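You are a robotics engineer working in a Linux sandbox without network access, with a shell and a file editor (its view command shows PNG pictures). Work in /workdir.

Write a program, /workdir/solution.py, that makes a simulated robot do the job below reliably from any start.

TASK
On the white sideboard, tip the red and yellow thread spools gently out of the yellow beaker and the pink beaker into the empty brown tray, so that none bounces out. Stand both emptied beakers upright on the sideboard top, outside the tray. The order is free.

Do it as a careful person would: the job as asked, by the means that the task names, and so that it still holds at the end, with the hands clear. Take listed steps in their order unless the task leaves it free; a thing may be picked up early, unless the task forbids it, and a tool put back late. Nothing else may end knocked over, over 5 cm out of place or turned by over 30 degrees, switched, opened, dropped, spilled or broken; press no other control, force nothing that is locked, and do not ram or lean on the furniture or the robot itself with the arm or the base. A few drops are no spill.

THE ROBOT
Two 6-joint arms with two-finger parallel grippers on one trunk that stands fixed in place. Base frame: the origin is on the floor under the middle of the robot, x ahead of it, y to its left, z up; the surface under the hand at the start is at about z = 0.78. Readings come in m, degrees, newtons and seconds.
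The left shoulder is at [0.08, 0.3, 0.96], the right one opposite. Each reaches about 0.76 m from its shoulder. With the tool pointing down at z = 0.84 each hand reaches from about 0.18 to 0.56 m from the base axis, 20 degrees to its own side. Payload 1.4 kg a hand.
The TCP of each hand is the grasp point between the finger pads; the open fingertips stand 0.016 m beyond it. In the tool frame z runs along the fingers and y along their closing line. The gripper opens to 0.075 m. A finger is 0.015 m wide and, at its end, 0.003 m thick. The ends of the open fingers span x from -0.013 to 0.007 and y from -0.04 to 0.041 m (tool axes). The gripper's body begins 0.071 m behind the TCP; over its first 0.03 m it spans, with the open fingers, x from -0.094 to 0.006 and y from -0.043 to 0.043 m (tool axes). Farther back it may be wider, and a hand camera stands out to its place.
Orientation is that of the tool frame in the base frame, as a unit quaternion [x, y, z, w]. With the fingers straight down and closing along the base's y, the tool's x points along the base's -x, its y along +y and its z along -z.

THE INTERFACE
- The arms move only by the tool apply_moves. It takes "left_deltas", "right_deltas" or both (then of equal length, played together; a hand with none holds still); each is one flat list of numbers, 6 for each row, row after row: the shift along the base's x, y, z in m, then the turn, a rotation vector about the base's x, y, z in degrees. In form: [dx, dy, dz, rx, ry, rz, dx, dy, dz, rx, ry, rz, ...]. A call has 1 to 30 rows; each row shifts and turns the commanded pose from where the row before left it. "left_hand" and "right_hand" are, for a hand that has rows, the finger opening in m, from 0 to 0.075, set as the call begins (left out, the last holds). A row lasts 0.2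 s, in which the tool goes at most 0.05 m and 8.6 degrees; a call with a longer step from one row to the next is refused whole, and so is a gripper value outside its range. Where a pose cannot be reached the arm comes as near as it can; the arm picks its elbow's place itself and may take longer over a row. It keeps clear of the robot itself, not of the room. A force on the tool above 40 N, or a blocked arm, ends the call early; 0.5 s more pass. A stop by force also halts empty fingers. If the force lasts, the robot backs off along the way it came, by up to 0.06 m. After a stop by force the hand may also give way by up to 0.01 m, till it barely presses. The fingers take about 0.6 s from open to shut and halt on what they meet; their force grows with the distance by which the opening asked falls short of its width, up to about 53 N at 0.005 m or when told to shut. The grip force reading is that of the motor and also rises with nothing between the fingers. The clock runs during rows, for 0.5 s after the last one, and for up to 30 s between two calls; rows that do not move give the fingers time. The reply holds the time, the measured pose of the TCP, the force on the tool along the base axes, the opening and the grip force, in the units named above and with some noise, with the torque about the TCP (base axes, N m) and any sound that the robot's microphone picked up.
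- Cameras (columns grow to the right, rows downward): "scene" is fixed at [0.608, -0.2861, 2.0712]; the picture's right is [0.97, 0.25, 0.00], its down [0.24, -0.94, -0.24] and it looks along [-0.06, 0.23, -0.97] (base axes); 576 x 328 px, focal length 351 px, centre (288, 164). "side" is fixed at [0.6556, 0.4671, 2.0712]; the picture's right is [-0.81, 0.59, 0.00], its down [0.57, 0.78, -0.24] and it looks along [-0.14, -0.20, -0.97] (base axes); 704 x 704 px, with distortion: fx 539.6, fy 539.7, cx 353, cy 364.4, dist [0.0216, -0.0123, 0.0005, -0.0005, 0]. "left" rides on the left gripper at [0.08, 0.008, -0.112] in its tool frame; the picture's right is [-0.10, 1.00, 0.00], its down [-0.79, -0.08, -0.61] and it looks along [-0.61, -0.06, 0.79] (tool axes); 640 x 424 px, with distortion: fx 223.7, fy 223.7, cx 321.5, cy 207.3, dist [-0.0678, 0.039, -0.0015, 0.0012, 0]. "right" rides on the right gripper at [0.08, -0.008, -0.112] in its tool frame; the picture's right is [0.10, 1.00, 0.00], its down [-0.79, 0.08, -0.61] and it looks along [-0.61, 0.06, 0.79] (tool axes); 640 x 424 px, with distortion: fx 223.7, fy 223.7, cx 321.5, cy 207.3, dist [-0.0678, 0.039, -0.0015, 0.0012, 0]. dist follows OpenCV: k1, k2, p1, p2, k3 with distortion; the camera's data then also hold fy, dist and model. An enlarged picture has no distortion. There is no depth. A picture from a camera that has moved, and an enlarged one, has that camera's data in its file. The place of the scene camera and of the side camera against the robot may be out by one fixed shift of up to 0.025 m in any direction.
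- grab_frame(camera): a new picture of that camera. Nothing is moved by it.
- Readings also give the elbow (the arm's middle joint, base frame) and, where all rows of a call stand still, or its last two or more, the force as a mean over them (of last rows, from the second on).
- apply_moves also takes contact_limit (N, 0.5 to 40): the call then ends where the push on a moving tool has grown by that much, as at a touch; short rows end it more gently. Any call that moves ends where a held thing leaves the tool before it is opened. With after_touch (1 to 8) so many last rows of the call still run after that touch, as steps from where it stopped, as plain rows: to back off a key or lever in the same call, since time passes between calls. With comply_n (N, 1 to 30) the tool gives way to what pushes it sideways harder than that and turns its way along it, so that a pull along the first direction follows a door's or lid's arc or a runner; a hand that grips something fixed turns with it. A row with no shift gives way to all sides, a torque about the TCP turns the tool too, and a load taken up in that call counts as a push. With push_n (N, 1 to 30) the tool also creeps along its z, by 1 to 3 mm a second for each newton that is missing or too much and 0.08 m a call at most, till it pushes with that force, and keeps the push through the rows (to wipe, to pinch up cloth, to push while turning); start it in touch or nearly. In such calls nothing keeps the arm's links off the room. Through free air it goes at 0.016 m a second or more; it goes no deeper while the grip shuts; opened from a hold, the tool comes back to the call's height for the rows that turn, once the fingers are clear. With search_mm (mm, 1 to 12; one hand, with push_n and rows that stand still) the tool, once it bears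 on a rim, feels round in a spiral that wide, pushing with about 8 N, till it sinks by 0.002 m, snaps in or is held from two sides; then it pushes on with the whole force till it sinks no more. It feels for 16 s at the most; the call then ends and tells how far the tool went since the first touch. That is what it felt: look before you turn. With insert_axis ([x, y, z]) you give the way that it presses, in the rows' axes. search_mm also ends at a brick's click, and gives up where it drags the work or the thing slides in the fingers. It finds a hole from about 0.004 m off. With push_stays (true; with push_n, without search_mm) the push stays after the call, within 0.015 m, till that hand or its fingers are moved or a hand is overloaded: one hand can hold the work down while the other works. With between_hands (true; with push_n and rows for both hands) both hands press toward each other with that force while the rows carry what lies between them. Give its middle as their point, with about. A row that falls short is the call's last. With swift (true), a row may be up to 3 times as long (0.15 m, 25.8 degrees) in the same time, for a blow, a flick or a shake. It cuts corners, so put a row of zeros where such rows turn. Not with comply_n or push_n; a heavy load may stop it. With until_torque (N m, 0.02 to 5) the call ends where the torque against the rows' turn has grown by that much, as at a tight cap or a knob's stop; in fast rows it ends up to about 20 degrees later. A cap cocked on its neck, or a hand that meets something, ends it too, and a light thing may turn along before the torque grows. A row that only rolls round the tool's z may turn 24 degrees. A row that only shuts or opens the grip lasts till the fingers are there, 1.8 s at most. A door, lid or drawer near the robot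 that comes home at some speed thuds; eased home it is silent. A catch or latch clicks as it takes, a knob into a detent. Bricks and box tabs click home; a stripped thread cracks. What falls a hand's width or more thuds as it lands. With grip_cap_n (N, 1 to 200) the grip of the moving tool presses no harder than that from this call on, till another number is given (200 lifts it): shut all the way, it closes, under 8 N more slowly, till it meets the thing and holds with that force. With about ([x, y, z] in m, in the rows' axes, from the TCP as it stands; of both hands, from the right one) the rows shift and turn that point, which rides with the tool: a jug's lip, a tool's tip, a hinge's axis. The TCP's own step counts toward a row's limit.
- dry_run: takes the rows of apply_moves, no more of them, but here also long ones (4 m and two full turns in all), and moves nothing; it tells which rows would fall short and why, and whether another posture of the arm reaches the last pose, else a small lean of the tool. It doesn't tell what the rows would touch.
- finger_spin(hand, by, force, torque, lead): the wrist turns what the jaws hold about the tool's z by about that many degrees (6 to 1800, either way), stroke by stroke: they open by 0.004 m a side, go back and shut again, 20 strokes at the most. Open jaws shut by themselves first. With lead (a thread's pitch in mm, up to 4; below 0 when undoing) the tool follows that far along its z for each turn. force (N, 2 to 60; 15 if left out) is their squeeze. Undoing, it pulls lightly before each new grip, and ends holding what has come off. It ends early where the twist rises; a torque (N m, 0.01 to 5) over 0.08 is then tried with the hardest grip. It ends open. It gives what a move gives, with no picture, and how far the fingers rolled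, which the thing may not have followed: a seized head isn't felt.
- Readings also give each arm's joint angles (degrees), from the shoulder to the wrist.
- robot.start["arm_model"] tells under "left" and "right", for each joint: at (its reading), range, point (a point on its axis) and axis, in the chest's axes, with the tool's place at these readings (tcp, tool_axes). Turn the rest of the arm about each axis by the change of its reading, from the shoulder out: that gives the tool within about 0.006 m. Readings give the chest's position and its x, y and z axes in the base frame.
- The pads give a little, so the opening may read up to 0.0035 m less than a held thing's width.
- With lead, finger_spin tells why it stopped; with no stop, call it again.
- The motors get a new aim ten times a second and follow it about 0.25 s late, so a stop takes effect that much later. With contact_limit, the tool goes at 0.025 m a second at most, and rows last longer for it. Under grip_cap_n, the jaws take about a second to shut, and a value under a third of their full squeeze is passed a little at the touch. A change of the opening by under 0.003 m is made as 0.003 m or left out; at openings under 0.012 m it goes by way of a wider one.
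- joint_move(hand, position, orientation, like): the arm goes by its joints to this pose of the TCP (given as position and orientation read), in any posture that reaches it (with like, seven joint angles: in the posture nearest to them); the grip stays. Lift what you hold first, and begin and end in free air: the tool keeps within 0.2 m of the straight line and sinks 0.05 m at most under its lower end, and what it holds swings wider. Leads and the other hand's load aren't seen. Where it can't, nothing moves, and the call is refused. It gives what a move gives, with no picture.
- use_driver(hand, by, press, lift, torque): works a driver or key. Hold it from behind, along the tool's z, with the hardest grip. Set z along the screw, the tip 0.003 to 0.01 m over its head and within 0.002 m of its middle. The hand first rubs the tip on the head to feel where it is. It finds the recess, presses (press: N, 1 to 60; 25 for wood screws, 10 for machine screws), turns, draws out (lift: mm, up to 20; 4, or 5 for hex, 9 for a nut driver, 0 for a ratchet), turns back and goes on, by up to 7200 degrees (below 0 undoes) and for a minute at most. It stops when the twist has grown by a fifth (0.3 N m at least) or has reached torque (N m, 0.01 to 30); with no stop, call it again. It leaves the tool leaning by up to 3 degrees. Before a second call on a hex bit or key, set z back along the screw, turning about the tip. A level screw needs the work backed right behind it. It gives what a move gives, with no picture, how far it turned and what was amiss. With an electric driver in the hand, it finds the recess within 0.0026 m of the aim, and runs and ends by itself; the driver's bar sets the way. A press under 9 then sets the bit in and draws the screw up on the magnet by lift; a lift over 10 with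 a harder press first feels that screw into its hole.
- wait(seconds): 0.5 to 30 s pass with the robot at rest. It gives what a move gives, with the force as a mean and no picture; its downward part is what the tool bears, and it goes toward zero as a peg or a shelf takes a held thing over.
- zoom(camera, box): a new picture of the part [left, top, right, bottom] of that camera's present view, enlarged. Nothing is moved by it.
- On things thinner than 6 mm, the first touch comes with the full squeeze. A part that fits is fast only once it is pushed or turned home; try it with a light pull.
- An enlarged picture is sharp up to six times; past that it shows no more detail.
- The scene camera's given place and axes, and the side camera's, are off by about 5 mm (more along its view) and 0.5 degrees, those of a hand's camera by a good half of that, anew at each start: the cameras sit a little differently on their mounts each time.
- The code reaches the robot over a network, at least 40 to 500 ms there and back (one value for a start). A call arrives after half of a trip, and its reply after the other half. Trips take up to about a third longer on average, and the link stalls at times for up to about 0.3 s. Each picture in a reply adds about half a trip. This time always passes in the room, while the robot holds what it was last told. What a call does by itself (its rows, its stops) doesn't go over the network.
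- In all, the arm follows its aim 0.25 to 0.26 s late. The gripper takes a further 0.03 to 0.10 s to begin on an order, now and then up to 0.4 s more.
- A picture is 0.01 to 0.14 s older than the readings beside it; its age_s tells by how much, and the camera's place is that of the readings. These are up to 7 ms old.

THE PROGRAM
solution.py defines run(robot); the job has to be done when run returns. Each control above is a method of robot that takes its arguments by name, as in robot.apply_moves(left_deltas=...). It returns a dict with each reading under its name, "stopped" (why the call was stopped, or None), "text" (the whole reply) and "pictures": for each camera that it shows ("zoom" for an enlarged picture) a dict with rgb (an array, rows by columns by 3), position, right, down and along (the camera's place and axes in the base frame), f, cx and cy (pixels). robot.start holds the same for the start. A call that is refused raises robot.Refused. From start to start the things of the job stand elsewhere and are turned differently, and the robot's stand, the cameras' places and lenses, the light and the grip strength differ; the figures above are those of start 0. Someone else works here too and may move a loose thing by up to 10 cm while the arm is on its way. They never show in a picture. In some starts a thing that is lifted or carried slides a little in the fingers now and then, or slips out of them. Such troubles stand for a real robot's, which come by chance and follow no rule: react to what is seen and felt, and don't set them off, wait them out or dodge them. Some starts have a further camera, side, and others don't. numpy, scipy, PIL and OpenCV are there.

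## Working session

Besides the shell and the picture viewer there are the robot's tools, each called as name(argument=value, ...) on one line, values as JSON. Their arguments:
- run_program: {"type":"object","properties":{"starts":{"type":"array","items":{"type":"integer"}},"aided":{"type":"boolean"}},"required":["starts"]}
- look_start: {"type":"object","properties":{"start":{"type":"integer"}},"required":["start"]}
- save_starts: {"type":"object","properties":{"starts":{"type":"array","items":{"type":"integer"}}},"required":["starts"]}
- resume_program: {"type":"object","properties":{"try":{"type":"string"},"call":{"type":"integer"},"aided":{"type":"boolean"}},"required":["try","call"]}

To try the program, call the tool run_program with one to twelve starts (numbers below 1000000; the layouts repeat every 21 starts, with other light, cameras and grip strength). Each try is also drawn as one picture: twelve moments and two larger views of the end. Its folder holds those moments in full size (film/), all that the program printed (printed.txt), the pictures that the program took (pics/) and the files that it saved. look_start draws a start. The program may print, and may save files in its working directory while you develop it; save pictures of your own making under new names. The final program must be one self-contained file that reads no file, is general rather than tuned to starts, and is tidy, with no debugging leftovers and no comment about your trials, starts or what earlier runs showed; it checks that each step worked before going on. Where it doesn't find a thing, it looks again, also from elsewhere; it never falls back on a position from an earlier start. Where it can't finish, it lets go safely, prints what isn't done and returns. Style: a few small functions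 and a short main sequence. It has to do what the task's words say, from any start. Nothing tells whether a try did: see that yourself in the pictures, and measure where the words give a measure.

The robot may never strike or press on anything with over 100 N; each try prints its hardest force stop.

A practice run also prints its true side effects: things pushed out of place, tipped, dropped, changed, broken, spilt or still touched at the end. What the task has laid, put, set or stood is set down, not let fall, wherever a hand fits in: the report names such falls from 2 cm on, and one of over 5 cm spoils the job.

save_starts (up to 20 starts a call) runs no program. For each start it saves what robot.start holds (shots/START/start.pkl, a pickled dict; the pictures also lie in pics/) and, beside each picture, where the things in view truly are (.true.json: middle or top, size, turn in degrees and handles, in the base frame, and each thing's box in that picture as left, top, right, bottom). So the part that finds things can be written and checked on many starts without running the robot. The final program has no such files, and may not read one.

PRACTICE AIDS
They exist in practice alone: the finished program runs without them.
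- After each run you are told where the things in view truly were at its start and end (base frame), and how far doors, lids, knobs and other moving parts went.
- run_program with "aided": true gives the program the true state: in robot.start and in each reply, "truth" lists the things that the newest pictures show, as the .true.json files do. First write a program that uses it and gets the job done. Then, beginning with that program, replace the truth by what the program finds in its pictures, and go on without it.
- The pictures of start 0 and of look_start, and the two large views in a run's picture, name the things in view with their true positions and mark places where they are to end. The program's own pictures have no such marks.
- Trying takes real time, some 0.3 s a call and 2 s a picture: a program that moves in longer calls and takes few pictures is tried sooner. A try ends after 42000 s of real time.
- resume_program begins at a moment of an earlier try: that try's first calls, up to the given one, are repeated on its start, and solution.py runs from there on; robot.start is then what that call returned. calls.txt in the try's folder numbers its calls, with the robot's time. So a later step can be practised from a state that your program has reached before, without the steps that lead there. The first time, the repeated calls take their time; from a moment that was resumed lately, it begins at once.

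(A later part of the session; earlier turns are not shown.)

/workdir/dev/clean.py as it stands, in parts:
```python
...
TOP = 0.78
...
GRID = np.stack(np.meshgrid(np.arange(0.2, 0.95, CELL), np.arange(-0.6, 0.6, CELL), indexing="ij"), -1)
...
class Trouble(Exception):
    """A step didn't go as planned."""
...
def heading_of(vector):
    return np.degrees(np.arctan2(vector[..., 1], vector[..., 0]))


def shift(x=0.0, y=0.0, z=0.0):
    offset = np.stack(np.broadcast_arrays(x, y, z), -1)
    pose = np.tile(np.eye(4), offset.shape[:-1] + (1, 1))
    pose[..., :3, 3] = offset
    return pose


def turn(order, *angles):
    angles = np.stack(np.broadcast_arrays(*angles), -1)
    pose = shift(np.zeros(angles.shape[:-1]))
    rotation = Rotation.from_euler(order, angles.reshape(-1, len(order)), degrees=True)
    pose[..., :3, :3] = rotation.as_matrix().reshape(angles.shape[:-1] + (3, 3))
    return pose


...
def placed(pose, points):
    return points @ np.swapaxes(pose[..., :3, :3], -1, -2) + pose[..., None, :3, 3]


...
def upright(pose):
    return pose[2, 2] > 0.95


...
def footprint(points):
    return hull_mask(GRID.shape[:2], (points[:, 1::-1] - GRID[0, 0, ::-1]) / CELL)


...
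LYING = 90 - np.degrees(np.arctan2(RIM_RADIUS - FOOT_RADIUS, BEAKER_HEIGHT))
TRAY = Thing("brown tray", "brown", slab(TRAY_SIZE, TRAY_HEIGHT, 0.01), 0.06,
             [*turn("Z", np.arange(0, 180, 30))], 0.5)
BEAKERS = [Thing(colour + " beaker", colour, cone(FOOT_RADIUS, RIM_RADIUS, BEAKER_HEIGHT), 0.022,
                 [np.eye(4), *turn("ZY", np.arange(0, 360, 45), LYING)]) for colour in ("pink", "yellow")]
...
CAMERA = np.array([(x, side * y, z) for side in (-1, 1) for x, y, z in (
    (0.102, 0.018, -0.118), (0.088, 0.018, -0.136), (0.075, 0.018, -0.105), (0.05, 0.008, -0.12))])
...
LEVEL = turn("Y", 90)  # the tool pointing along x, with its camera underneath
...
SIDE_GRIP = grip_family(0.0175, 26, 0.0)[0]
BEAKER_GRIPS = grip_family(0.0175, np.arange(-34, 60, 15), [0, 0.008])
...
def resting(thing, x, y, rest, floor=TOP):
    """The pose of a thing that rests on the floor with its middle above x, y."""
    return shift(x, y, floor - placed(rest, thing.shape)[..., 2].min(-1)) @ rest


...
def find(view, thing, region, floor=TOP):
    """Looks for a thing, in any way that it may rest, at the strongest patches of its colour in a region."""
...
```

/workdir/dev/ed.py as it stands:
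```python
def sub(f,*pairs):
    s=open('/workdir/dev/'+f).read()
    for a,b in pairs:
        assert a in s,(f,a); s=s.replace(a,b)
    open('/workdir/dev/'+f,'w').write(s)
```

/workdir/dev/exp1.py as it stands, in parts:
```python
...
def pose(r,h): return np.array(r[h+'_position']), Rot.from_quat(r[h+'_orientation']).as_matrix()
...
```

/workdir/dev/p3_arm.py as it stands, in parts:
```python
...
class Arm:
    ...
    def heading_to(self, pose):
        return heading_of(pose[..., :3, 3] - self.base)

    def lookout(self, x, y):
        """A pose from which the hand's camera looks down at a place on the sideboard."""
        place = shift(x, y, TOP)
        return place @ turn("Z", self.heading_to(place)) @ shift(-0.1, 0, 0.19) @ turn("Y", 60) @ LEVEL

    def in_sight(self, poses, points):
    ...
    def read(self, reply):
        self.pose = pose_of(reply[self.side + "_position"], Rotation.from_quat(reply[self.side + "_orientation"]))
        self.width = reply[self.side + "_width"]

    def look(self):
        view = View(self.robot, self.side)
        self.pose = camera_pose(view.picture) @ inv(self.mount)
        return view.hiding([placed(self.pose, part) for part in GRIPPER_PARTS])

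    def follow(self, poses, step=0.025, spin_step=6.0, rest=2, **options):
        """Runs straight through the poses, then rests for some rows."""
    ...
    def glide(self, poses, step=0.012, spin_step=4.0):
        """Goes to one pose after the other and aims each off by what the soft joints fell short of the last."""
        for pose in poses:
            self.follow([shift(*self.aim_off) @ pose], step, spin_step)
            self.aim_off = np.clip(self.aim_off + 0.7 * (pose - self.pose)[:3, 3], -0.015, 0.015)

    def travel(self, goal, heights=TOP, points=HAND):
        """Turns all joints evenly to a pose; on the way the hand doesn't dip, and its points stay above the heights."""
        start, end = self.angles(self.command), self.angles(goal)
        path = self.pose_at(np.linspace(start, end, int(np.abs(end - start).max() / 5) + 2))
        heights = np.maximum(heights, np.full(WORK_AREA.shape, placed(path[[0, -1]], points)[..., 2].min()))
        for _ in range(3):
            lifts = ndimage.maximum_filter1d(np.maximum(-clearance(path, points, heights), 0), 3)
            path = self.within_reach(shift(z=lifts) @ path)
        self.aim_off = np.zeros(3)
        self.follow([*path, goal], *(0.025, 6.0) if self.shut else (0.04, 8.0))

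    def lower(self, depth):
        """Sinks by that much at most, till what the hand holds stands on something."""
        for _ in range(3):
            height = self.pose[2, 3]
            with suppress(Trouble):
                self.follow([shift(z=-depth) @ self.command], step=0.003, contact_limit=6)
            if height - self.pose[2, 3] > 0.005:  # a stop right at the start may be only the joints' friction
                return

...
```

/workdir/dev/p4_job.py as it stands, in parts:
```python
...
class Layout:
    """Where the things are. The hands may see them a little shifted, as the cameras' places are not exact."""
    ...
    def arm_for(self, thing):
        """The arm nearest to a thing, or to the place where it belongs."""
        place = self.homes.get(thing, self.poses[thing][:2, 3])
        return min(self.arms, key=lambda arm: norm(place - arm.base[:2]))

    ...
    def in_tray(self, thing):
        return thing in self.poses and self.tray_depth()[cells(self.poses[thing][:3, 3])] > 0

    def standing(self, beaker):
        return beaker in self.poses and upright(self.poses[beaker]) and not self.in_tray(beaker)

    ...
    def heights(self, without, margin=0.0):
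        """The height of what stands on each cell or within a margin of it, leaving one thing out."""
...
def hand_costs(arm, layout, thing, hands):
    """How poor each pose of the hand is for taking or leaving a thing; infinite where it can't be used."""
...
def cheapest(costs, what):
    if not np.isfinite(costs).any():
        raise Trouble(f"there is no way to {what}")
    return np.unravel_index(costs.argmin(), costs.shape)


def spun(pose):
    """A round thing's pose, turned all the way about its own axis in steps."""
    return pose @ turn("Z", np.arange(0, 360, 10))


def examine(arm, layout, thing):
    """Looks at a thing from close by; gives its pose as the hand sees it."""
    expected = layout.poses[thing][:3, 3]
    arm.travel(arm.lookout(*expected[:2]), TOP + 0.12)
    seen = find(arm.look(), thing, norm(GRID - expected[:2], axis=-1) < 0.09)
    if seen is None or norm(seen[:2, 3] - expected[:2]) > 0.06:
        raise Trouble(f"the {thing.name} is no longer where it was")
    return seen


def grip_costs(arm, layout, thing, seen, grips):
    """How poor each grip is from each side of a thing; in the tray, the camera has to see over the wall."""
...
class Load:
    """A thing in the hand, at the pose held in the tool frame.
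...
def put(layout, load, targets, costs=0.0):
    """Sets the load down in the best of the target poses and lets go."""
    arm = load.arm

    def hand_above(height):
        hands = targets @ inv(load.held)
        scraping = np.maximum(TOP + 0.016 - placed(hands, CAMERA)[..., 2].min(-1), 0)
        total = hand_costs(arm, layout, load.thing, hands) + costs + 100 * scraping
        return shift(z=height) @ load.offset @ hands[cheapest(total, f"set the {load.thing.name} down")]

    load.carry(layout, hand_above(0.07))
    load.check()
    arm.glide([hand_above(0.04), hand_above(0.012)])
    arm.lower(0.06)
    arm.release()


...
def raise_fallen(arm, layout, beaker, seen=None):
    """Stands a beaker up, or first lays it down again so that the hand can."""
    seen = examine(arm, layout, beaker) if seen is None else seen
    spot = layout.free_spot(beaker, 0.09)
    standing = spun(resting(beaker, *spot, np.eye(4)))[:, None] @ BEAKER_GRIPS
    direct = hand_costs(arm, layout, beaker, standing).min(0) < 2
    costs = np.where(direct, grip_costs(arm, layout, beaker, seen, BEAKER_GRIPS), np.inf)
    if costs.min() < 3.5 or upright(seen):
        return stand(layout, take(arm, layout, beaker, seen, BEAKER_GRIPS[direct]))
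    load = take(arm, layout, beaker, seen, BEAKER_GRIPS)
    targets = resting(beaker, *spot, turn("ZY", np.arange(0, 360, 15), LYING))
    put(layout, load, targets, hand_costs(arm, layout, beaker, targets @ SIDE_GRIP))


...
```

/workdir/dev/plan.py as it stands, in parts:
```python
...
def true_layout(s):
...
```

```bash
cd /workdir/dev && ls; cat build.sh; cat mkstage.py; cat res.py; cat ed.py; cat brief.py
```

```text
a.py
br.py
br2.py
br3.py
brief.py
build.sh
ck.py
ck2.py
clean.py
common.py
e1.py
e2.py
e3.py
e4.py
ed.py
exam.py
exp1.py
exp2.py
kin.py
m1.png
m2.png
mkstage.py
mont.py
motion.py
off.py
ov.py
ovt.py
p1_base.py
p2_old.py
p2_see.py
p3_arm.py
p4_job.py
p4_old.py
plan.py
res.py
sc1.py
sc2.py
show.py
stage.py
t.png
t1.png
t1.py
t2.py
t3.py
t4.py
t5.py
tail.py
tile.py
tm.py
v1.py
v10.py
v11.py
v2.py
v3.py
v4.py
v5.py
v6.py
v7.py
v8.py
v9.py
vision.py
cd /workdir/dev; cat p1_base.py p2_see.py p3_arm.py p4_job.py > clean.py
if [ "$1" = final ]; then cp clean.py ../solution.py; else cat clean.py tail.py > ../solution.py; fi
python3 -c "exec(open('/workdir/solution.py').read())" && wc -l clean.py && awk 'length>120{print FILENAME": "FNR}' clean.py
# usage: mkstage.py start:carry:part ...
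import sys,os
from common import *
plan=[]
for a in sys.argv[1:]:
    s,n,p=a.split(':'); plan.append(([t for t in truth(int(s)%21) if 'tray' in t['name']][0]['centre'],(int(n),float(p))))
os.system('sh /workdir/dev/build.sh')
open('/workdir/solution.py','a').write(open('/workdir/dev/stage.py').read().replace('= PLAN','= '+repr(plan)))
# offline: which fallen beakers can be taken, directly or in two steps
import sys; sys.argv=['x']
exec(open('plan.py').read().split("if __name__")[0])
rng=np.random.default_rng(1); out=Counter(); ex=[]
for s in range(21):
    for k in range(8):
        arms,lay=true_layout(s); b=BEAKERS[k%2]; arm=lay.arm_for(b); home=lay.homes[b]
        for _ in range(100):
            xy=home+rng.normal(0,0.05,2) if k<4 else lay.poses[TRAY][:2,3]*(f:=rng.uniform(.3,1))+home*(1-f)+rng.normal(0,0.04,2)
            P=resting(b,*xy,turn('ZY',rng.uniform(0,360),LYING if k<6 else 0)); fp=footprint(placed(P,b.shape))
            if (lay.heights(b)[fp]<TOP+0.01).all() and xy[0]>home[0]-0.1: break
        lay.poses[b]=P; spot=lay.free_spot(b,0.09); standing=spun(resting(b,*spot,np.eye(4)))[:,None]@BEAKER_GRIPS
        direct=hand_costs(arm,lay,b,standing).min(0)<2; c=grip_costs(arm,lay,b,P,BEAKER_GRIPS); cd=np.where(direct,c,np.inf).min()
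        res='direct' if cd<3.5 or (k>=6 and cd<99) else 'two' if c.min()<99 and k<6 else 'none'
        out[('lying' if k<6 else 'up','tray' if lay.in_tray(b) else 'top',res)]+=1
        if res=='none': ex.append((s,k,round(norm(xy-arm.base[:2]),2)))
print(sorted(out.items())); print(ex); print(direct.astype(int))
def sub(f,*pairs):
    s=open('/workdir/dev/'+f).read()
    for a,b in pairs:
        assert a in s,(f,a); s=s.replace(a,b)
    open('/workdir/dev/'+f,'w').write(s)
import sys,re,glob,os
for d in sorted(glob.glob(f'/workdir/runs/{sys.argv[1]}_start*'),key=lambda d:int(d.split('start')[1])):
    t=open(d+'/log.txt').read(); steps=re.findall(r'^(empty|raise_fallen|gather) (\w+)',t,re.M)
    low=re.findall(r'lowered (-?\d+)',t); hv=len(re.findall(r'look/all_views brown',t))
    tr=[m[0] for m in re.findall(r'look/sight_tray brown tray (\S+) (?:.*err (\[.*\]))?',t)]
    ps=[]
    for p in re.split(r'^pour c',t,flags=re.M)[1:]:
        p=re.split(r'^(?:put|empty|let_go)',p,flags=re.M)[0]; lips=re.findall(r'lip (\[.*?\])',p)
        tips=re.findall(r'tip (\d+) true (\d+) lag \S+,(-?\d+) off (\[.*\])? spool (?:\((\d+), (\d+)\))?',p)
        if not tips: ps.append(f'lip{eval(lips[-1])[2]}' if lips else '-'); continue
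        k=next((i for i,x in enumerate(tips) if not x[4] or int(x[4])>48),None); j=-1 if k is None else k
        ps.append(f"{'STUCK' if k is None else 'out'}{tips[j][1]}@{eval(lips[-1])[j]} off{tips[2][3].replace(' ','')} lag{max(int(x[2]) for x in tips)}")
    ck=re.findall(r'fixed_views/check_tray brown tray (\S+)',t)
    print(os.path.basename(d)[9:],' '.join(a[0]+b[0].upper() for a,b in steps),'|',' ; '.join(ps),'| low',','.join(low),'tray',','.join(tr),'ck',min(ck,default=''),f'hand{hv}' if hv else '')
    for l in t.splitlines():
        if re.search('MOVED|Traceback|Error|left the tool',l) and 'sticky' not in l or re.search('TROUBLE in (empty|raise|gather)',l): print('    ',l.strip()[:110])
```

```bash
cd /workdir/dev && cat stage.py; cat tail.py; cat plan.py; cat common.py; cat show.py; cat ov.py
```

```text
# ---- practice only: lets go of the load during one carry, to exercise the recovery steps
_PLAN = PLAN
_carry0, _follow0 = Load.carry, Arm.follow
def _carry(s, layout, goal):
    _ST['carries'] = _ST.get('carries', 0) + 1
    _ST['drop'] = _ST['scenario'][1] if _ST['carries'] == _ST['scenario'][0] else None
    _carry0(s, layout, goal)
def _follow(s, poses, *a, **k):
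    part = _ST.pop('drop', None)
    if part is None: return _follow0(s, poses, *a, **k)
    _follow0(s, poses[:int(part * len(poses))], *a, **k)
    _follow0(s, [], rest=5, **{s.side + '_hand': OPEN}); s.grip()
    _say('  STAGED drop', [(t['name'], _r(t['centre']), t['tilt']) for t in _things(_ST['reply']) if 'beaker' in t['name'] or 'spool' in t['name']])
    raise Trouble('staged drop')
Load.carry, Arm.follow = _carry, _follow
_run1 = run
def run(robot):
    c = [t for t in _things(robot.start) if 'tray' in t['name']][0]['centre']
    _ST['scenario'] = min(_PLAN, key=lambda p: norm(np.subtract(p[0], c)))[1]
    _run1(robot)
_plan1 = plan_pour
def plan_pour(layout, load, near):
    h = _plan1(layout, load, near)
    if _ST['scenario'][0] == 0 and not layout.pours and load.arm.shut:
        b = h[4] @ load.held; h = shift(*(layout.homes[load.thing] + [0.01, 0] - b[:2, 3] - 0.07 * b[:2, 2])) @ h
    return h


# ---- development log (not part of the final program)
import pickle as _pk, time as _time, traceback as _tb, sys as _sys
_LOG, _TXT, _ST = [], [], {}
def _say(*a): _TXT.append(' '.join(str(x) for x in a))
def _r(v, k=1000): return (np.asarray(v) * k).round().astype(int).tolist()
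def _things(r):
    t = r.get('truth'); return t['things'] if isinstance(t, dict) else t
class _Robot:
    def __init__(s, r): s.r, s.start, s.n, s.Refused = r, r.start, 0, r.Refused
    def zoom(s, **k):
        r = s.r.zoom(**k); s.n += 1
        _LOG.append(dict(cam=k['camera'], pic=r['pictures']['zoom'], truth=_things(r), tag=_sys._getframe(2).f_code.co_name + '/' + _sys._getframe(3).f_code.co_name, fits=[], call=s.n))
        r['pictures']['zoom']['id'] = len(_LOG) - 1
        return r
    def apply_moves(s, **k):
        r = s.r.apply_moves(**k); s.n += 1
        if r['stopped']: _say('  STOP call', s.n, r['stopped'])
        if 'short by' in r['text']: _say('  STOP SHORT call', s.n, [l for l in r['text'].split('\n') if 'short by' in l])
        _ST['reply'] = r
        hands = [r[x + '_position'] for x in ('left', 'right')]; th = [t for t in _things(r) or [] if 'centre' in t and 'spool' not in t['name']]
        now = {(t['name'], t['centre'][1] > 0.03 and 'beaker' in t['name']): t['centre'] for t in th}
        for key, c in now.items():
            free = 'beaker' not in key[0] or min(norm(np.subtract(c, p)) for p in hands) > 0.05
            if free and key in _ST.setdefault('seen', {}) and norm(np.subtract(c, _ST['seen'][key])) > 0.0025: _say('  MOVED call', s.n, key[0], _r(np.subtract(c, _ST['seen'][key])))
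            if free: _ST['seen'][key] = c
            else: _ST['seen'] = {k: v for k, v in _ST.get('seen', {}).items() if 'beaker' not in k[0]}
        return r
_fit0, _best0 = fit, best_fit
def fit(*a):
    r = _fit0(*a); v, l, th = a[:3]
    _ST['sc'].append(r[1] + (mouth_agreement(v, l, th, r[0]) if th in BEAKERS else flange_agreement(v, l, r[0]) if th in SPOOLS else 0)); return r
def best_fit(view, thing, *a, **k):
    _ST['sc'] = []; p = _best0(view, thing, *a, **k); e = _LOG[view.picture['id']]; sc = max(_ST['sc'], default=0)
    e['fits'].append((thing.name, p, sc)); out = ''
    if p is not None:
        out = f"{_r(p[:3, 3])} tilt {np.degrees(np.arccos(np.clip(p[2, 2], -1, 1))):.0f}"
        ts = [t for t in e['truth'] or [] if thing.name.replace('spool end', 'a spool').split()[1] in t['name']]
        if ts:
            t = min(ts, key=lambda t: norm(p[:3, 3] - t['centre'])); out += f" err {_r(p[:3, 3] - t['centre'])} true tilt {t['tilt']}"
    if p is not None or sc > 0.45 or 'spool' not in thing.name: _say(f"  #{view.picture['id']} c{e['call']} {e['cam']} {e['tag']} {thing.name} {sc:.2f}", out)
    return p
def _wrap(name):
    f = globals()[name]
    def g(*a, **k):
        _say(name, *[x.name for x in a if isinstance(x, Thing)], 'c', _ST['robot'].n)
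        try: return f(*a, **k)
        except Trouble as e: _say('  TROUBLE in', name, e); raise
    globals()[name] = g
for _n in ('empty', 'sight_tray', 'raise_fallen', 'gather', 'take', 'pour', 'put', 'let_go'): _wrap(_n)
_plan0, _lower0, _glide0, _check0 = plan_pour, Arm.lower, Arm.glide, Load.check
def plan_pour(layout, load, near):
    h = _plan0(layout, load, near); b = inv(load.tray_offset) @ h @ load.held
    low = placed(b, load.thing.shape[32:])[..., 2].min(-1) - TOP; _ST['plan'] = (h, inv(layout.poses[TRAY]) @ b)
    _say('  plan at', _r(b[5, :2, 3]), 'head', round(heading_of(b[5, :3, 2])), 'lip', _r(low[3:]), 'slack', round(load.arm.slack(h).min())); return h
def _lower(s, d):
    z, c = s.pose[2, 3], s.command[2, 3]; _lower0(s, d); r = _ST['reply']
    _say('  lowered', _r(z - s.pose[2, 3]), 'force', r[s.side + '_force'], 'w', s.width)
def _glide(s, poses, **k):
    out = []
    for p in poses:
        _glide0(s, [p], **k); out.append(','.join(map(str, _r((s.pose - p)[:3, 3]))))
        th = _things(_ST['reply'])
        if k and th:
            h, rel = _ST['plan']; i = np.abs(h[:, :3, :3] - p[:3, :3]).sum((1, 2)).argmin()
            b = min([t for t in th if 'beaker' in t['name']], key=lambda t: norm(p[:3, 3] - t['centre'])); tr = [t for t in th if 'tray' in t['name']]
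            sp = sorted([t for t in th if 'spool' in t['name']], key=lambda t: norm(np.subtract(b['centre'], t['centre'])))
            if tr: want = min([(shift(*tr[0]['centre']) @ turn('Z', tr[0]['yaw'] + a) @ rel[i])[:3, 3] for a in (0, 180)], key=lambda w: norm(w - b['centre']))
            return _say('  tip', TILTS[i], 'true', b['tilt'], 'lag', out[0], 'off', _r(b['centre'] - want) if tr else '', 'spool', (_r(norm(np.subtract(b['centre'], sp[0]['centre']))), sp[0]['tilt']) if sp else '', 'f', _ST['reply'][s.side + '_force'])
    _say('  glide', *out)
def _check(s):
    _check0(s); d = SIDE_GRIP @ s.held
    _say('  held', _r(d[:3, 3]), _r(np.degrees(np.arcsin(np.clip(d[:2, 2], -1, 1))), 1), 'w', s.arm.width)
Arm.lower, Arm.glide, Load.check = _lower, _glide, _check
_run0 = run
def run(robot):
    _ST['robot'] = _Robot(robot)
    try: _run0(_ST['robot'])
    except Exception: _say(_tb.format_exc()); print('CRASH', _TXT[-1][-300:])
    open('log.txt', 'w').write('\n'.join(_TXT) + '\n'); _pk.dump(_LOG, open('log.pkl', 'wb'))
# offline planning on the true layouts
import sys
from common import *
import time
src=''.join(open('/workdir/dev/'+f).read() for f in ('p1_base.py','p2_see.py','p3_arm.py','p4_job.py'))
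for a in sys.argv[1:]:
    if '=>' in a: x,y=a.split('=>'); assert x in src; src=src.replace(x,y)
exec(src)
class R0: pass
def true_layout(s):
    r=R0(); r.start=start(s); arms=[Arm(r,x) for x in ('left','right')]; lay=Layout(r,arms); T=truth(s)
    t=[t for t in T if 'tray' in t['name']][0]; lay.poses[TRAY]=resting(TRAY,*t['centre'][:2],turn('Z',t['yaw']))
    lay.filled=np.zeros(WORK_AREA.shape,bool)
    for t in T:
        if 'beaker' in t['name']:
            b=BEAKERS[0 if t['centre'][1]>0 else 1]; lay.poses[b]=shift(*t['centre']); lay.homes[b]=np.array(t['centre'][:2])
        if 'notes' in t['name']: lay.filled|=footprint(placed(shift(*t['centre'])@turn('Z',t['yaw']),slab(np.array(t['size'][:2]),0,0.002)))
    return arms,lay
if __name__=='__main__':
    allc=[]
    for s in range(21):
        arms,lay=true_layout(s); out=[]
        for arm,b in zip(arms,BEAKERS):
            if b not in lay.poses: out.append('missing'); continue
            c=grip_costs(arm,lay,b,lay.poses[b],SIDE_GRIP[None]); i=cheapest(c,'')[0]
            arm.command=shift(z=.08)@spun(lay.poses[b])[i]@SIDE_GRIP
            load=Load(arm,b,inv(SIDE_GRIP),np.eye(4)); h=plan_pour(lay,load,arm.lookout(*lay.poses[b][:2,3])); bb=h@load.held
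            low=placed(bb,b.shape[32:])[...,2].min(-1)-TOP; allc.append(low[4:7].mean())
            out.append(f"h{heading_of(bb[5,:3,2]):4.0f} lip{(low[3:]*1000).round().astype(int)} sl{arm.slack(h).min():.0f} ln{lane_costs(lay,b,placed(bb[5],np.array([[0,0,.0425]]))[:,:2]-bb[5,:2,2]*0.017,heading_of(bb[5:6,:3,2]))[0,0]*1000:.0f}")
            lay.poses[SPOOLS[0]]=resting(SPOOLS[0],*(bb[6,:2,3]+bb[6,:2,2]*0.08),turn('Y',90))
        if '-q' not in sys.argv: print(s,*out,sep=' | ')
    print('mean lip',np.mean(allc).round(4),'max',np.max(allc).round(4))
import pickle, json, glob, cv2, numpy as np
from scipy.spatial.transform import Rotation as Rot
def start(s): return pickle.load(open(f'/workdir/shots/{s}/start.pkl','rb'))
def truth(s):
    th={}
    for f in glob.glob(f'/workdir/shots/{s}/pics/*.true.json'):
        for t in json.load(open(f))['things']:
            th[(t['name'],tuple(t.get('centre',t.get('top'))))]=t
    return list(th.values())
def loadpic(path):
    d=json.load(open(path[:-4]+'.json'))
    d={k:(np.array(v) if isinstance(v,list) else v) for k,v in d.items()}
    d['rgb']=cv2.imread(path)[:,:,::-1].copy(); return d
def proj(pic,P):
    P=np.asarray(P,float); d=P-pic['position']
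    x=d@pic['right']; y=d@pic['down']; z=d@pic['along']; x=x/z; y=y/z
    if 'dist' in pic:
        k1,k2,p1,p2,k3=pic['dist']; r=x*x+y*y; g=1+k1*r+k2*r*r+k3*r**3
        x,y=x*g+2*p1*x*y+p2*(r+2*x*x), y*g+p1*(r+2*y*y)+2*p2*x*y
    return np.stack([pic['cx']+pic['f']*x,pic['cy']+pic.get('fy',pic['f'])*y],-1)
def circle(c,r,n=60):
    a=np.linspace(0,2*np.pi,n); return np.array(c)+r*np.stack([np.cos(a),np.sin(a),0*a],1)
def rect(c,L,W,yaw,z,n=20):
    a=np.radians(yaw); e=np.array([np.cos(a),np.sin(a),0]); f=np.array([-np.sin(a),np.cos(a),0]); c=np.array([c[0],c[1],z])
    k=[c+e*L/2*i+f*W/2*j for i,j in ((1,1),(1,-1),(-1,-1),(-1,1),(1,1))]
    return np.vstack([np.linspace(k[i],k[i+1],n) for i in range(4)])
def draw(im,pic,P,col=(0,255,0),sc=1):
    ok=(P-pic['position'])@pic['along']>0.02
    uv=proj(pic,P)
    for i in range(len(P)-1):
        if ok[i] and ok[i+1] and np.abs(uv[i:i+2]).max()<3000:
            cv2.line(im,tuple(np.round(uv[i]*sc*16).astype(int)),tuple(np.round(uv[i+1]*sc*16).astype(int)),col,1,cv2.LINE_AA,4)
def bright(im,g=0.7): return (255*(im/255.)**g).astype(np.uint8)
def tile(ims,cols,out,W=None):
    if W: ims=[cv2.resize(i,(W,int(i.shape[0]*W/i.shape[1])),interpolation=cv2.INTER_AREA) for i in ims]
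    ims=[i if i.ndim==3 else np.dstack([i]*3) for i in ims]
    W=max(i.shape[1] for i in ims); ims=list(ims)
    while len(ims)%cols: ims.append(np.zeros((1,W,3),np.uint8))
    rows=[]
    for i in range(0,len(ims),cols):
        r=ims[i:i+cols]; H=max(x.shape[0] for x in r)
        rows.append(np.hstack([cv2.copyMakeBorder(x,0,H-x.shape[0],0,W-x.shape[1],0) for x in r]))
    cv2.imwrite(out,np.vstack(rows)[:,:,::-1])
def overlay(pic,s):
    im=bright(pic['rgb']).copy()
    for t in truth(s):
        if t['name']=='plastic beaker':
            c=t['centre']; draw(im,pic,circle([c[0],c[1],0.865],0.034)); draw(im,pic,circle([c[0],c[1],0.78],0.024))
        if 'tray' in t['name']:
            draw(im,pic,rect(t['centre'],0.3,0.2,t['yaw'],0.82))
        if t['name']=='sideboard top':
            draw(im,pic,rect(t['top'],*t['size'],t['yaw'],0.78,60),(0,255,255))
    return im
def log(run): return pickle.load(open(glob.glob(f'/workdir/runs/{run}/log.pkl')[0],'rb'))
import sys
from off import *
# usage: show.py run ids... [w=..] : pictures of a run with the fitted outlines
run=sys.argv[1]; L=log(run); ids=[int(a) for a in sys.argv[2:] if a.isdigit()]; W=[int(a[2:]) for a in sys.argv if a.startswith('w=')] or [400]
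TH={t.name:t for t in [TRAY,*BEAKERS,*SPOOLS,SPOOL_END]}; ims=[]
for i in ids:
    e=L[i]; v=V(e); im=bright(e['pic']['rgb']).copy()
    for n,p,sc in e['fits']:
        if p is not None: paint(im,v,TH[n],p)
    cv2.putText(im,str(i),(5,25),0,0.8,(255,0,0),2); ims.append(im)
tile(ims,min(len(ims),1600//W[0]),'t.png',W=W[0])
import sys
from off import *
TH={t.name:t for t in [TRAY,*BEAKERS,*SPOOLS,SPOOL_END]}; ims=[]
for a in sys.argv[1:]:
    run,i=a.split(':'); e=log(run)[int(i)]; v=V(e); im=bright(e['pic']['rgb']).copy()
    for n,p,sc in e['fits']:
        if p is not None: paint(im,v,TH[n],p)
    cv2.putText(im,a,(5,25),0,0.8,(255,0,0),2); ims+= [im,(v.likeness(TH[e['fits'][0][0]].colour)*255).astype(np.uint8)]
tile(ims,4,'t.png',W=400)
```

```bash
cd /workdir && cut -c1-170 runs/016_start26/log.txt | grep -v "^ *tip\|fixed_views" | head -120
```

```text
  #1 c4 scene tray_in/note_things brown tray 0.96 [520, -82, 801] tilt 0 err [2, 1, 1] true tilt 0
  #1 c4 scene tray_in/note_things spool end 0.47 
  #1 c4 scene tray_in/note_things spool end 0.47 
empty pink beaker c 4
sight_tray pink beaker c 4
  plan at [518, 27] head -140 lip [31, 31, 41, 52, 63] slack 7
  #2 c7 left look/sight_tray brown tray 0.94 [523, -75, 801] tilt 2 err [5, 8, 1] true tilt 0
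  plan at [520, 24] head -150 lip [31, 31, 41, 52, 63] slack 7
  #3 c9 left look/examine pink beaker 0.92 [505, 210, 824] tilt 1 err [-15, 10, 1] true tilt 0
take pink beaker c 9
  #4 c11 left look/take pink beaker 0.84 [511, 205, 812] tilt 3 err [-9, 5, -11] true tilt 0
  glide -3,1,-1 0,0,0
  #5 c14 left look/take pink beaker 0.86 [516, 206, 812] tilt 3 err [-4, 6, -11] true tilt 0
  glide -1,0,1
  #6 c16 left look/take pink beaker 0.66 [519, 205, 814] tilt 3 err [-1, 5, -9] true tilt 0
  glide 2,-1,3
  #7 c20 left look/check pink beaker 0.93 [516, 207, 881] tilt 6 err [0, 4, -8] true tilt 1
  held [-3, 2, -2] [2, 0] w 0.0677
pour c 20
  plan at [532, 24] head -150 lip [34, 32, 41, 52, 63] slack 5
  MOVED call 23 tape roll [6, -1, 0]
  STAGED drop [('plastic beaker', [520, -300, 823], 0), ('thread spool', [520, -300, 809], 0), ('plastic beaker', [663, 194, 810], 86), ('thread spool', [663, 192, 798], 
  TROUBLE in pour staged drop
  TROUBLE in empty staged drop
let_go c 25
let_go c 30
  #9 c32 scene tray_in/note_things brown tray 0.97 [520, -82, 800] tilt 0 err [2, 1, 0] true tilt 0
  #9 c32 scene tray_in/note_things spool end 0.47 
  #9 c32 scene tray_in/note_things spool end 0.47 
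raise_fallen pink beaker c 32
  #10 c34 left look/examine pink beaker 0.77 [648, 201, 813] tilt 86 err [-15, 7, 3] true tilt 86
take pink beaker c 34
  #11 c36 left look/take pink beaker 0.81 [652, 200, 811] tilt 89 err [-11, 6, 1] true tilt 86
  glide 0,1,5 1,0,4
  #12 c39 left look/take pink beaker 0.80 [656, 199, 810] tilt 89 err [-7, 5, 0] true tilt 86
  glide 1,0,-1
  #13 c41 left look/take pink beaker 0.82 [661, 196, 810] tilt 88 err [-2, 2, 0] true tilt 86
  glide 1,0,-1
  #14 c45 left look/check pink beaker 0.93 [660, 195, 888] tilt 90 err [-9, -3, 5] true tilt 87
  held [-10, 2, 5] [61, 2] w 0.0636
put c 45
  TROUBLE in put there is no way to set the pink beaker down
  TROUBLE in raise_fallen there is no way to set the pink beaker down
let_go c 45
  STOP call 47 stopped in row 3 (left hand): the force on the tool changed by as much as was asked; the commanded pose now lies on the row's line, as far along as the too
  lowered 9 force [2.8, 0.4, -0.8] w 0.0636
let_go c 51
  #16 c53 scene tray_in/note_things brown tray 0.94 [520, -82, 800] tilt 0 err [2, 1, 0] true tilt 0
  #16 c53 scene tray_in/note_things spool end 0.47 
  #16 c53 scene tray_in/note_things spool end 0.47 
raise_fallen pink beaker c 53
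  #17 c55 left look/examine pink beaker 0.80 [649, 195, 812] tilt 86 err [-16, 6, 2] true tilt 85
take pink beaker c 55
  #18 c57 left look/take pink beaker 0.82 [654, 197, 810] tilt 88 err [-11, 8, 0] true tilt 85
  glide 1,0,11 3,0,10
  #19 c60 left look/take pink beaker 0.84 [657, 194, 811] tilt 89 err [-8, 5, 1] true tilt 85
  glide -1,1,-2
  #20 c62 left look/take pink beaker 0.84 [663, 191, 810] tilt 88 err [-2, 2, 0] true tilt 85
  glide 1,0,-1
  #21 c66 left look/check pink beaker 0.77 [621, 198, 821] tilt 94 err [-8, -1, 7] true tilt 90
  held [-9, 1, 4] [56, 0] w 0.0653
put c 66
  TROUBLE in put there is no way to set the pink beaker down
  TROUBLE in raise_fallen there is no way to set the pink beaker down
let_go c 66
  STOP call 68 stopped in row 2 (left hand): the force on the tool changed by as much as was asked; the commanded pose now lies on the row's line, as far along as the too
  STOP call 69 stopped in row 3 (left hand): the force on the tool changed by as much as was asked; the commanded pose now lies on the row's line, as far along as the too
  STOP call 70 stopped in row 2 (left hand): the force on the tool changed by as much as was asked; the commanded pose now lies on the row's line, as far along as the too
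  lowered 2 force [3.8, -1.4, 0.6] w 0.0653
let_go c 74
  #23 c76 scene tray_in/note_things brown tray 0.94 [520, -82, 800] tilt 0 err [2, 1, 0] true tilt 0
  #23 c76 scene tray_in/note_things spool end 0.47 
  #23 c76 scene tray_in/note_things spool end 0.47 
raise_fallen pink beaker c 76
  #24 c78 left look/examine pink beaker 0.83 [613, 204, 812] tilt 87 err [-15, 6, 2] true tilt 86
take pink beaker c 78
  #25 c80 left look/take pink beaker 0.84 [617, 205, 810] tilt 89 err [-11, 7, 0] true tilt 86
  glide -2,2,3 0,0,2
  #26 c83 left look/take pink beaker 0.82 [622, 202, 810] tilt 89 err [-6, 4, 0] true tilt 86
  glide 2,2,1
  #27 c85 left look/take pink beaker 0.91 [628, 201, 809] tilt 89 err [-1, 2, -1] true tilt 86
  glide 2,0,1
  #28 c89 left look/check pink beaker 0.94 [624, 203, 869] tilt 91 err [-1, 2, 0] true tilt 88
  held [-18, 1, 7] [61, 1] w 0.0668
put c 89
  TROUBLE in put there is no way to set the pink beaker down
  TROUBLE in raise_fallen there is no way to set the pink beaker down
let_go c 89
  STOP call 91 stopped in row 2 (left hand): the force on the tool changed by as much as was asked; the commanded pose now lies on the row's line, as far along as the too
  STOP call 92 stopped in row 3 (left hand): the force on the tool changed by as much as was asked; the commanded pose now lies on the row's line, as far along as the too
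  STOP call 93 stopped in row 2 (left hand): the force on the tool changed by as much as was asked; the commanded pose now lies on the row's line, as far along as the too
  lowered 4 force [-6.7, 0.9, -1.6] w 0.0668
let_go c 97
  #30 c99 scene tray_in/note_things brown tray 0.95 [520, -82, 800] tilt 0 err [2, 1, 0] true tilt 0
  #30 c99 scene tray_in/note_things yellow spool 0.46 
  #30 c99 scene tray_in/note_things spool end 0.48 
  #30 c99 scene tray_in/note_things spool end 0.48 
raise_fallen pink beaker c 99
  #31 c101 left look/examine pink beaker 0.91 [602, 207, 812] tilt 86 err [-16, 7, 2] true tilt 86
take pink beaker c 101
  #32 c103 left look/take pink beaker 0.86 [607, 208, 810] tilt 89 err [-11, 8, 0] true tilt 86
  glide -1,0,3 -1,0,1
  #33 c106 left look/take pink beaker 0.85 [611, 206, 809] tilt 89 err [-7, 6, -1] true tilt 86
  glide -1,1,0
  #34 c108 left look/take pink beaker 0.80 [617, 204, 808] tilt 89 err [-1, 3, -2] true tilt 86
  glide 4,1,2
  #35 c112 left look/check pink beaker 0.92 [613, 206, 867] tilt 91 err [-1, 2, 0] true tilt 88
  held [-18, 0, 7] [61, 4] w 0.0668
put c 112
  TROUBLE in put there is no way to set the pink beaker down
  TROUBLE in raise_fallen there is no way to set the pink beaker down
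let_go c 112
  STOP call 114 stopped in row 2 (left hand): the force on the tool changed by as much as was asked; the commanded pose now lies on the row's line, as far along as the to
  STOP call 115 stopped in row 2 (left hand): the force on the tool changed by as much as was asked; the commanded pose now lies on the row's line, as far along as the to
  STOP call 116 stopped in row 2 (left hand): the force on the tool changed by as much as was asked; the commanded pose now lies on the row's line, as far along as the to
  lowered 2 force [1.3, 0.7, 0.1] w 0.0668
let_go c 119
  #37 c121 scene tray_in/note_things brown tray 0.95 [520, -82, 800] tilt 0 err [2, 1, 0] true tilt 0
  #37 c121 scene tray_in/note_things spool end 0.48 
  #37 c121 scene tray_in/note_things spool end 0.48 
```

```bash
cd /workdir/dev && python3 - <<'EOF'
from ed import sub
sub('p3_arm.py',('''        for _ in range(3):
            height = self.pose[2, 3]
            with suppress(Trouble):
                self.follow([shift(z=-depth) @ self.command], step=0.003, contact_limit=6)
            if height - self.pose[2, 3] > 0.005:  # a stop right at the start may be only the joints' friction
                return
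''','''        with suppress(Trouble):
            self.follow([shift(z=-0.012) @ self.command], step=0.004, rest=0)  # turns the joints' friction round
            self.follow([shift(z=-depth) @ self.command], step=0.003, contact_limit=6)
'''),
('''    def lookout(self, x, y):
        """A pose from which the hand's camera looks down at a place on the sideboard."""
        place = shift(x, y, TOP)
        return place @ turn("Z", self.heading_to(place)) @ shift(-0.1, 0, 0.19) @ turn("Y", 60) @ LEVEL
''','''    def lookout(self, x, y, aside=0):
        """A pose from which the hand's camera looks down at a place on the sideboard."""
        place = shift(x, y, TOP)
        return place @ turn("Z", self.heading_to(place) + aside) @ shift(-0.1, 0, 0.19) @ turn("Y", 60) @ LEVEL
'''))
sub('p4_job.py',('arm.glide([hand_above(0.04), hand_above(0.012)])','arm.glide([hand_above(0.045), hand_above(0.024)])'),
('''    """Looks at a thing from close by; gives its pose as the hand sees it."""
    expected = layout.poses[thing][:3, 3]
    arm.travel(arm.lookout(*expected[:2]), TOP + 0.12)
    seen = find(arm.look(), thing, norm(GRID - expected[:2], axis=-1) < 0.09)
    if seen is None or norm(seen[:2, 3] - expected[:2]) > 0.06:
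        raise Trouble(f"the {thing.name} is no longer where it was")
    return seen
''','''    """Looks at a thing from close by, if need be from several sides; gives its pose as the hand sees it."""
    expected = layout.poses[thing][:2, 3]
    for aside in (0, 40, -40):
        arm.travel(arm.lookout(*expected, aside), TOP + 0.12)
        seen = find(arm.look(), thing, norm(GRID - expected, axis=-1) < 0.09)
        if seen is not None and norm(seen[:2, 3] - expected) < 0.06:
            return seen
    raise Trouble(f"the {thing.name} is no longer where it was")
'''))
EOF
cat > res.py <<'EOF'
# offline: which fallen beakers can be raised, and in how many steps
import sys; args=sys.argv[1:]; sys.argv=['x']+[a for a in args if '=>' in a]
exec(open('plan.py').read().split("if __name__")[0])
class Stood(Exception): pass
def take(arm,layout,thing,seen,grips):
    spin,choice=cheapest(grip_costs(arm,layout,thing,seen,grips),'grip'); seen=spun(seen)[spin]; hand=seen@grips[choice]
    H['trace'].append(f"g{np.degrees(np.arcsin(-grips[choice][2,2])):.0f}")
    return Load(arm,thing,inv(hand)@seen@shift(*rng.normal(0,.003,3)),np.eye(4))
def put(layout,load,targets,costs=0.0):
    hands=targets@inv(load.held); scraping=np.maximum(TOP+0.016-placed(hands,CAMERA)[...,2].min(-1),0)
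    i=cheapest(hand_costs(load.arm,layout,load.thing,hands)+costs+100*scraping,'set'); P=targets[i]
    layout.poses[load.thing]=P if upright(P) else P@turn('Z',rng.uniform(0,10))
    H['trace'].append('up' if upright(P) else f"h{heading_of(P[:3,2])-load.arm.heading_to(P):.0f}")
Layout.follow_tray=lambda s:None
rng=np.random.default_rng(1); out=Counter(); ex=[]; H={}; t0=time.time()
for s in range(21):
    for k in range(8):
        arms,lay=true_layout(s); b=BEAKERS[k%2]; arm=lay.arm_for(b); home=lay.homes[b]
        for _ in range(100):
            xy=home+rng.normal(0,0.06,2) if k<6 else lay.poses[TRAY][:2,3]*(f:=rng.uniform(.3,1))+home*(1-f)+rng.normal(0,0.04,2)
            P=resting(b,*xy,turn('ZY',rng.uniform(0,360),LYING)); fp=footprint(placed(P,b.shape))
            if (lay.heights(b)[fp]<TOP+0.01).all() and xy[0]>home[0]-0.1: break
        lay.poses[b]=P; where='tray' if lay.in_tray(b) else 'top'; H['trace']=[]; res='many'
        try:
            for n in range(1,6):
                raise_fallen(lay.arm_for(b),lay,b,lay.poses[b])
                if lay.standing(b): res=str(n); break
        except Trouble as e: res=str(e)[-4:]
        out[where,res]+=1
        if res not in '12': ex.append((s,k,where,round(float(norm(xy-arm.base[:2])),2),round((heading_of(P[:3,2])-arm.heading_to(P)+180)%360-180),res,*H['trace']))
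print(sorted(out.items()),time.time()-t0)
if '-v' in args: print(*ex,sep='\n')
EOF
python3 res.py -v
```

```text
[(('top', ' set'), 16), (('top', '1'), 90), (('top', '2'), 39), (('tray', ' set'), 1), (('tray', '1'), 16), (('tray', '2'), 5), (('tray', 'grip'), 1)] 60.530749797821045
(2, 2, 'top', 0.55, -43, ' set', 'g-34')
(2, 6, 'top', 0.47, 47, ' set', 'g-4')
(5, 2, 'top', 0.59, -22, ' set', 'g-34')
(6, 5, 'top', 0.49, -25, ' set', 'g-19')
(7, 2, 'top', 0.53, -26, ' set', 'g-19')
(10, 7, 'tray', 0.63, 51, ' set', 'g-19')
(12, 1, 'top', 0.52, 12, ' set', 'g-19')
(12, 2, 'top', 0.61, 35, ' set', 'g-34')
(12, 5, 'top', 0.43, -43, ' set', 'g-4')
(12, 6, 'top', 0.49, 63, ' set', 'g-19')
(13, 3, 'top', 0.58, 59, ' set', 'g-19')
(14, 3, 'top', 0.54, -12, ' set', 'g-19')
(14, 5, 'top', 0.5, 29, ' set', 'g-19')
(14, 7, 'top', 0.54, 79, ' set', 'g-4')
(15, 0, 'top', 0.5, -63, ' set', 'g-19')
(16, 6, 'tray', 0.56, -49, 'grip')
(17, 1, 'top', 0.51, 67, ' set', 'g-19')
(18, 7, 'top', 0.45, 67, ' set', 'g-19')
```

```bash
cd /workdir/dev && python3 - <<'EOF'
from ed import sub
sub('p4_job.py',('''    targets = resting(beaker, *spot, turn("ZY", np.arange(0, 360, 15), LYING))
    put(layout, load, targets, hand_costs(arm, layout, beaker, targets @ SIDE_GRIP))
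''','''    targets = resting(beaker, *spot, turn("ZYZ", np.arange(0, 360, 15)[:, None], LYING, np.arange(-30, 31, 10)))
    next_costs = hand_costs(arm, layout, beaker, targets[:, :, None] @ BEAKER_GRIPS[direct]).min((1, 2))
    facing = np.abs((heading_of(targets[..., :3, 2]) - arm.heading_to(targets)) % 360 - 180)
    put(layout, load, targets, 2 * np.minimum(next_costs, 4)[:, None] + facing / 60)
'''))
EOF
python3 res.py -v
```

```text
[(('top', '1'), 90), (('top', '2'), 55), (('tray', '1'), 14), (('tray', '2'), 9)] 65.1550862789154
```

```bash
cd /workdir/dev && python3 mkstage.py 26:1:0.6 31:4:0.2 32:0:0 33:5:0.15 23:1:0.3 28:0:0
```

```text
991 clean.py
```

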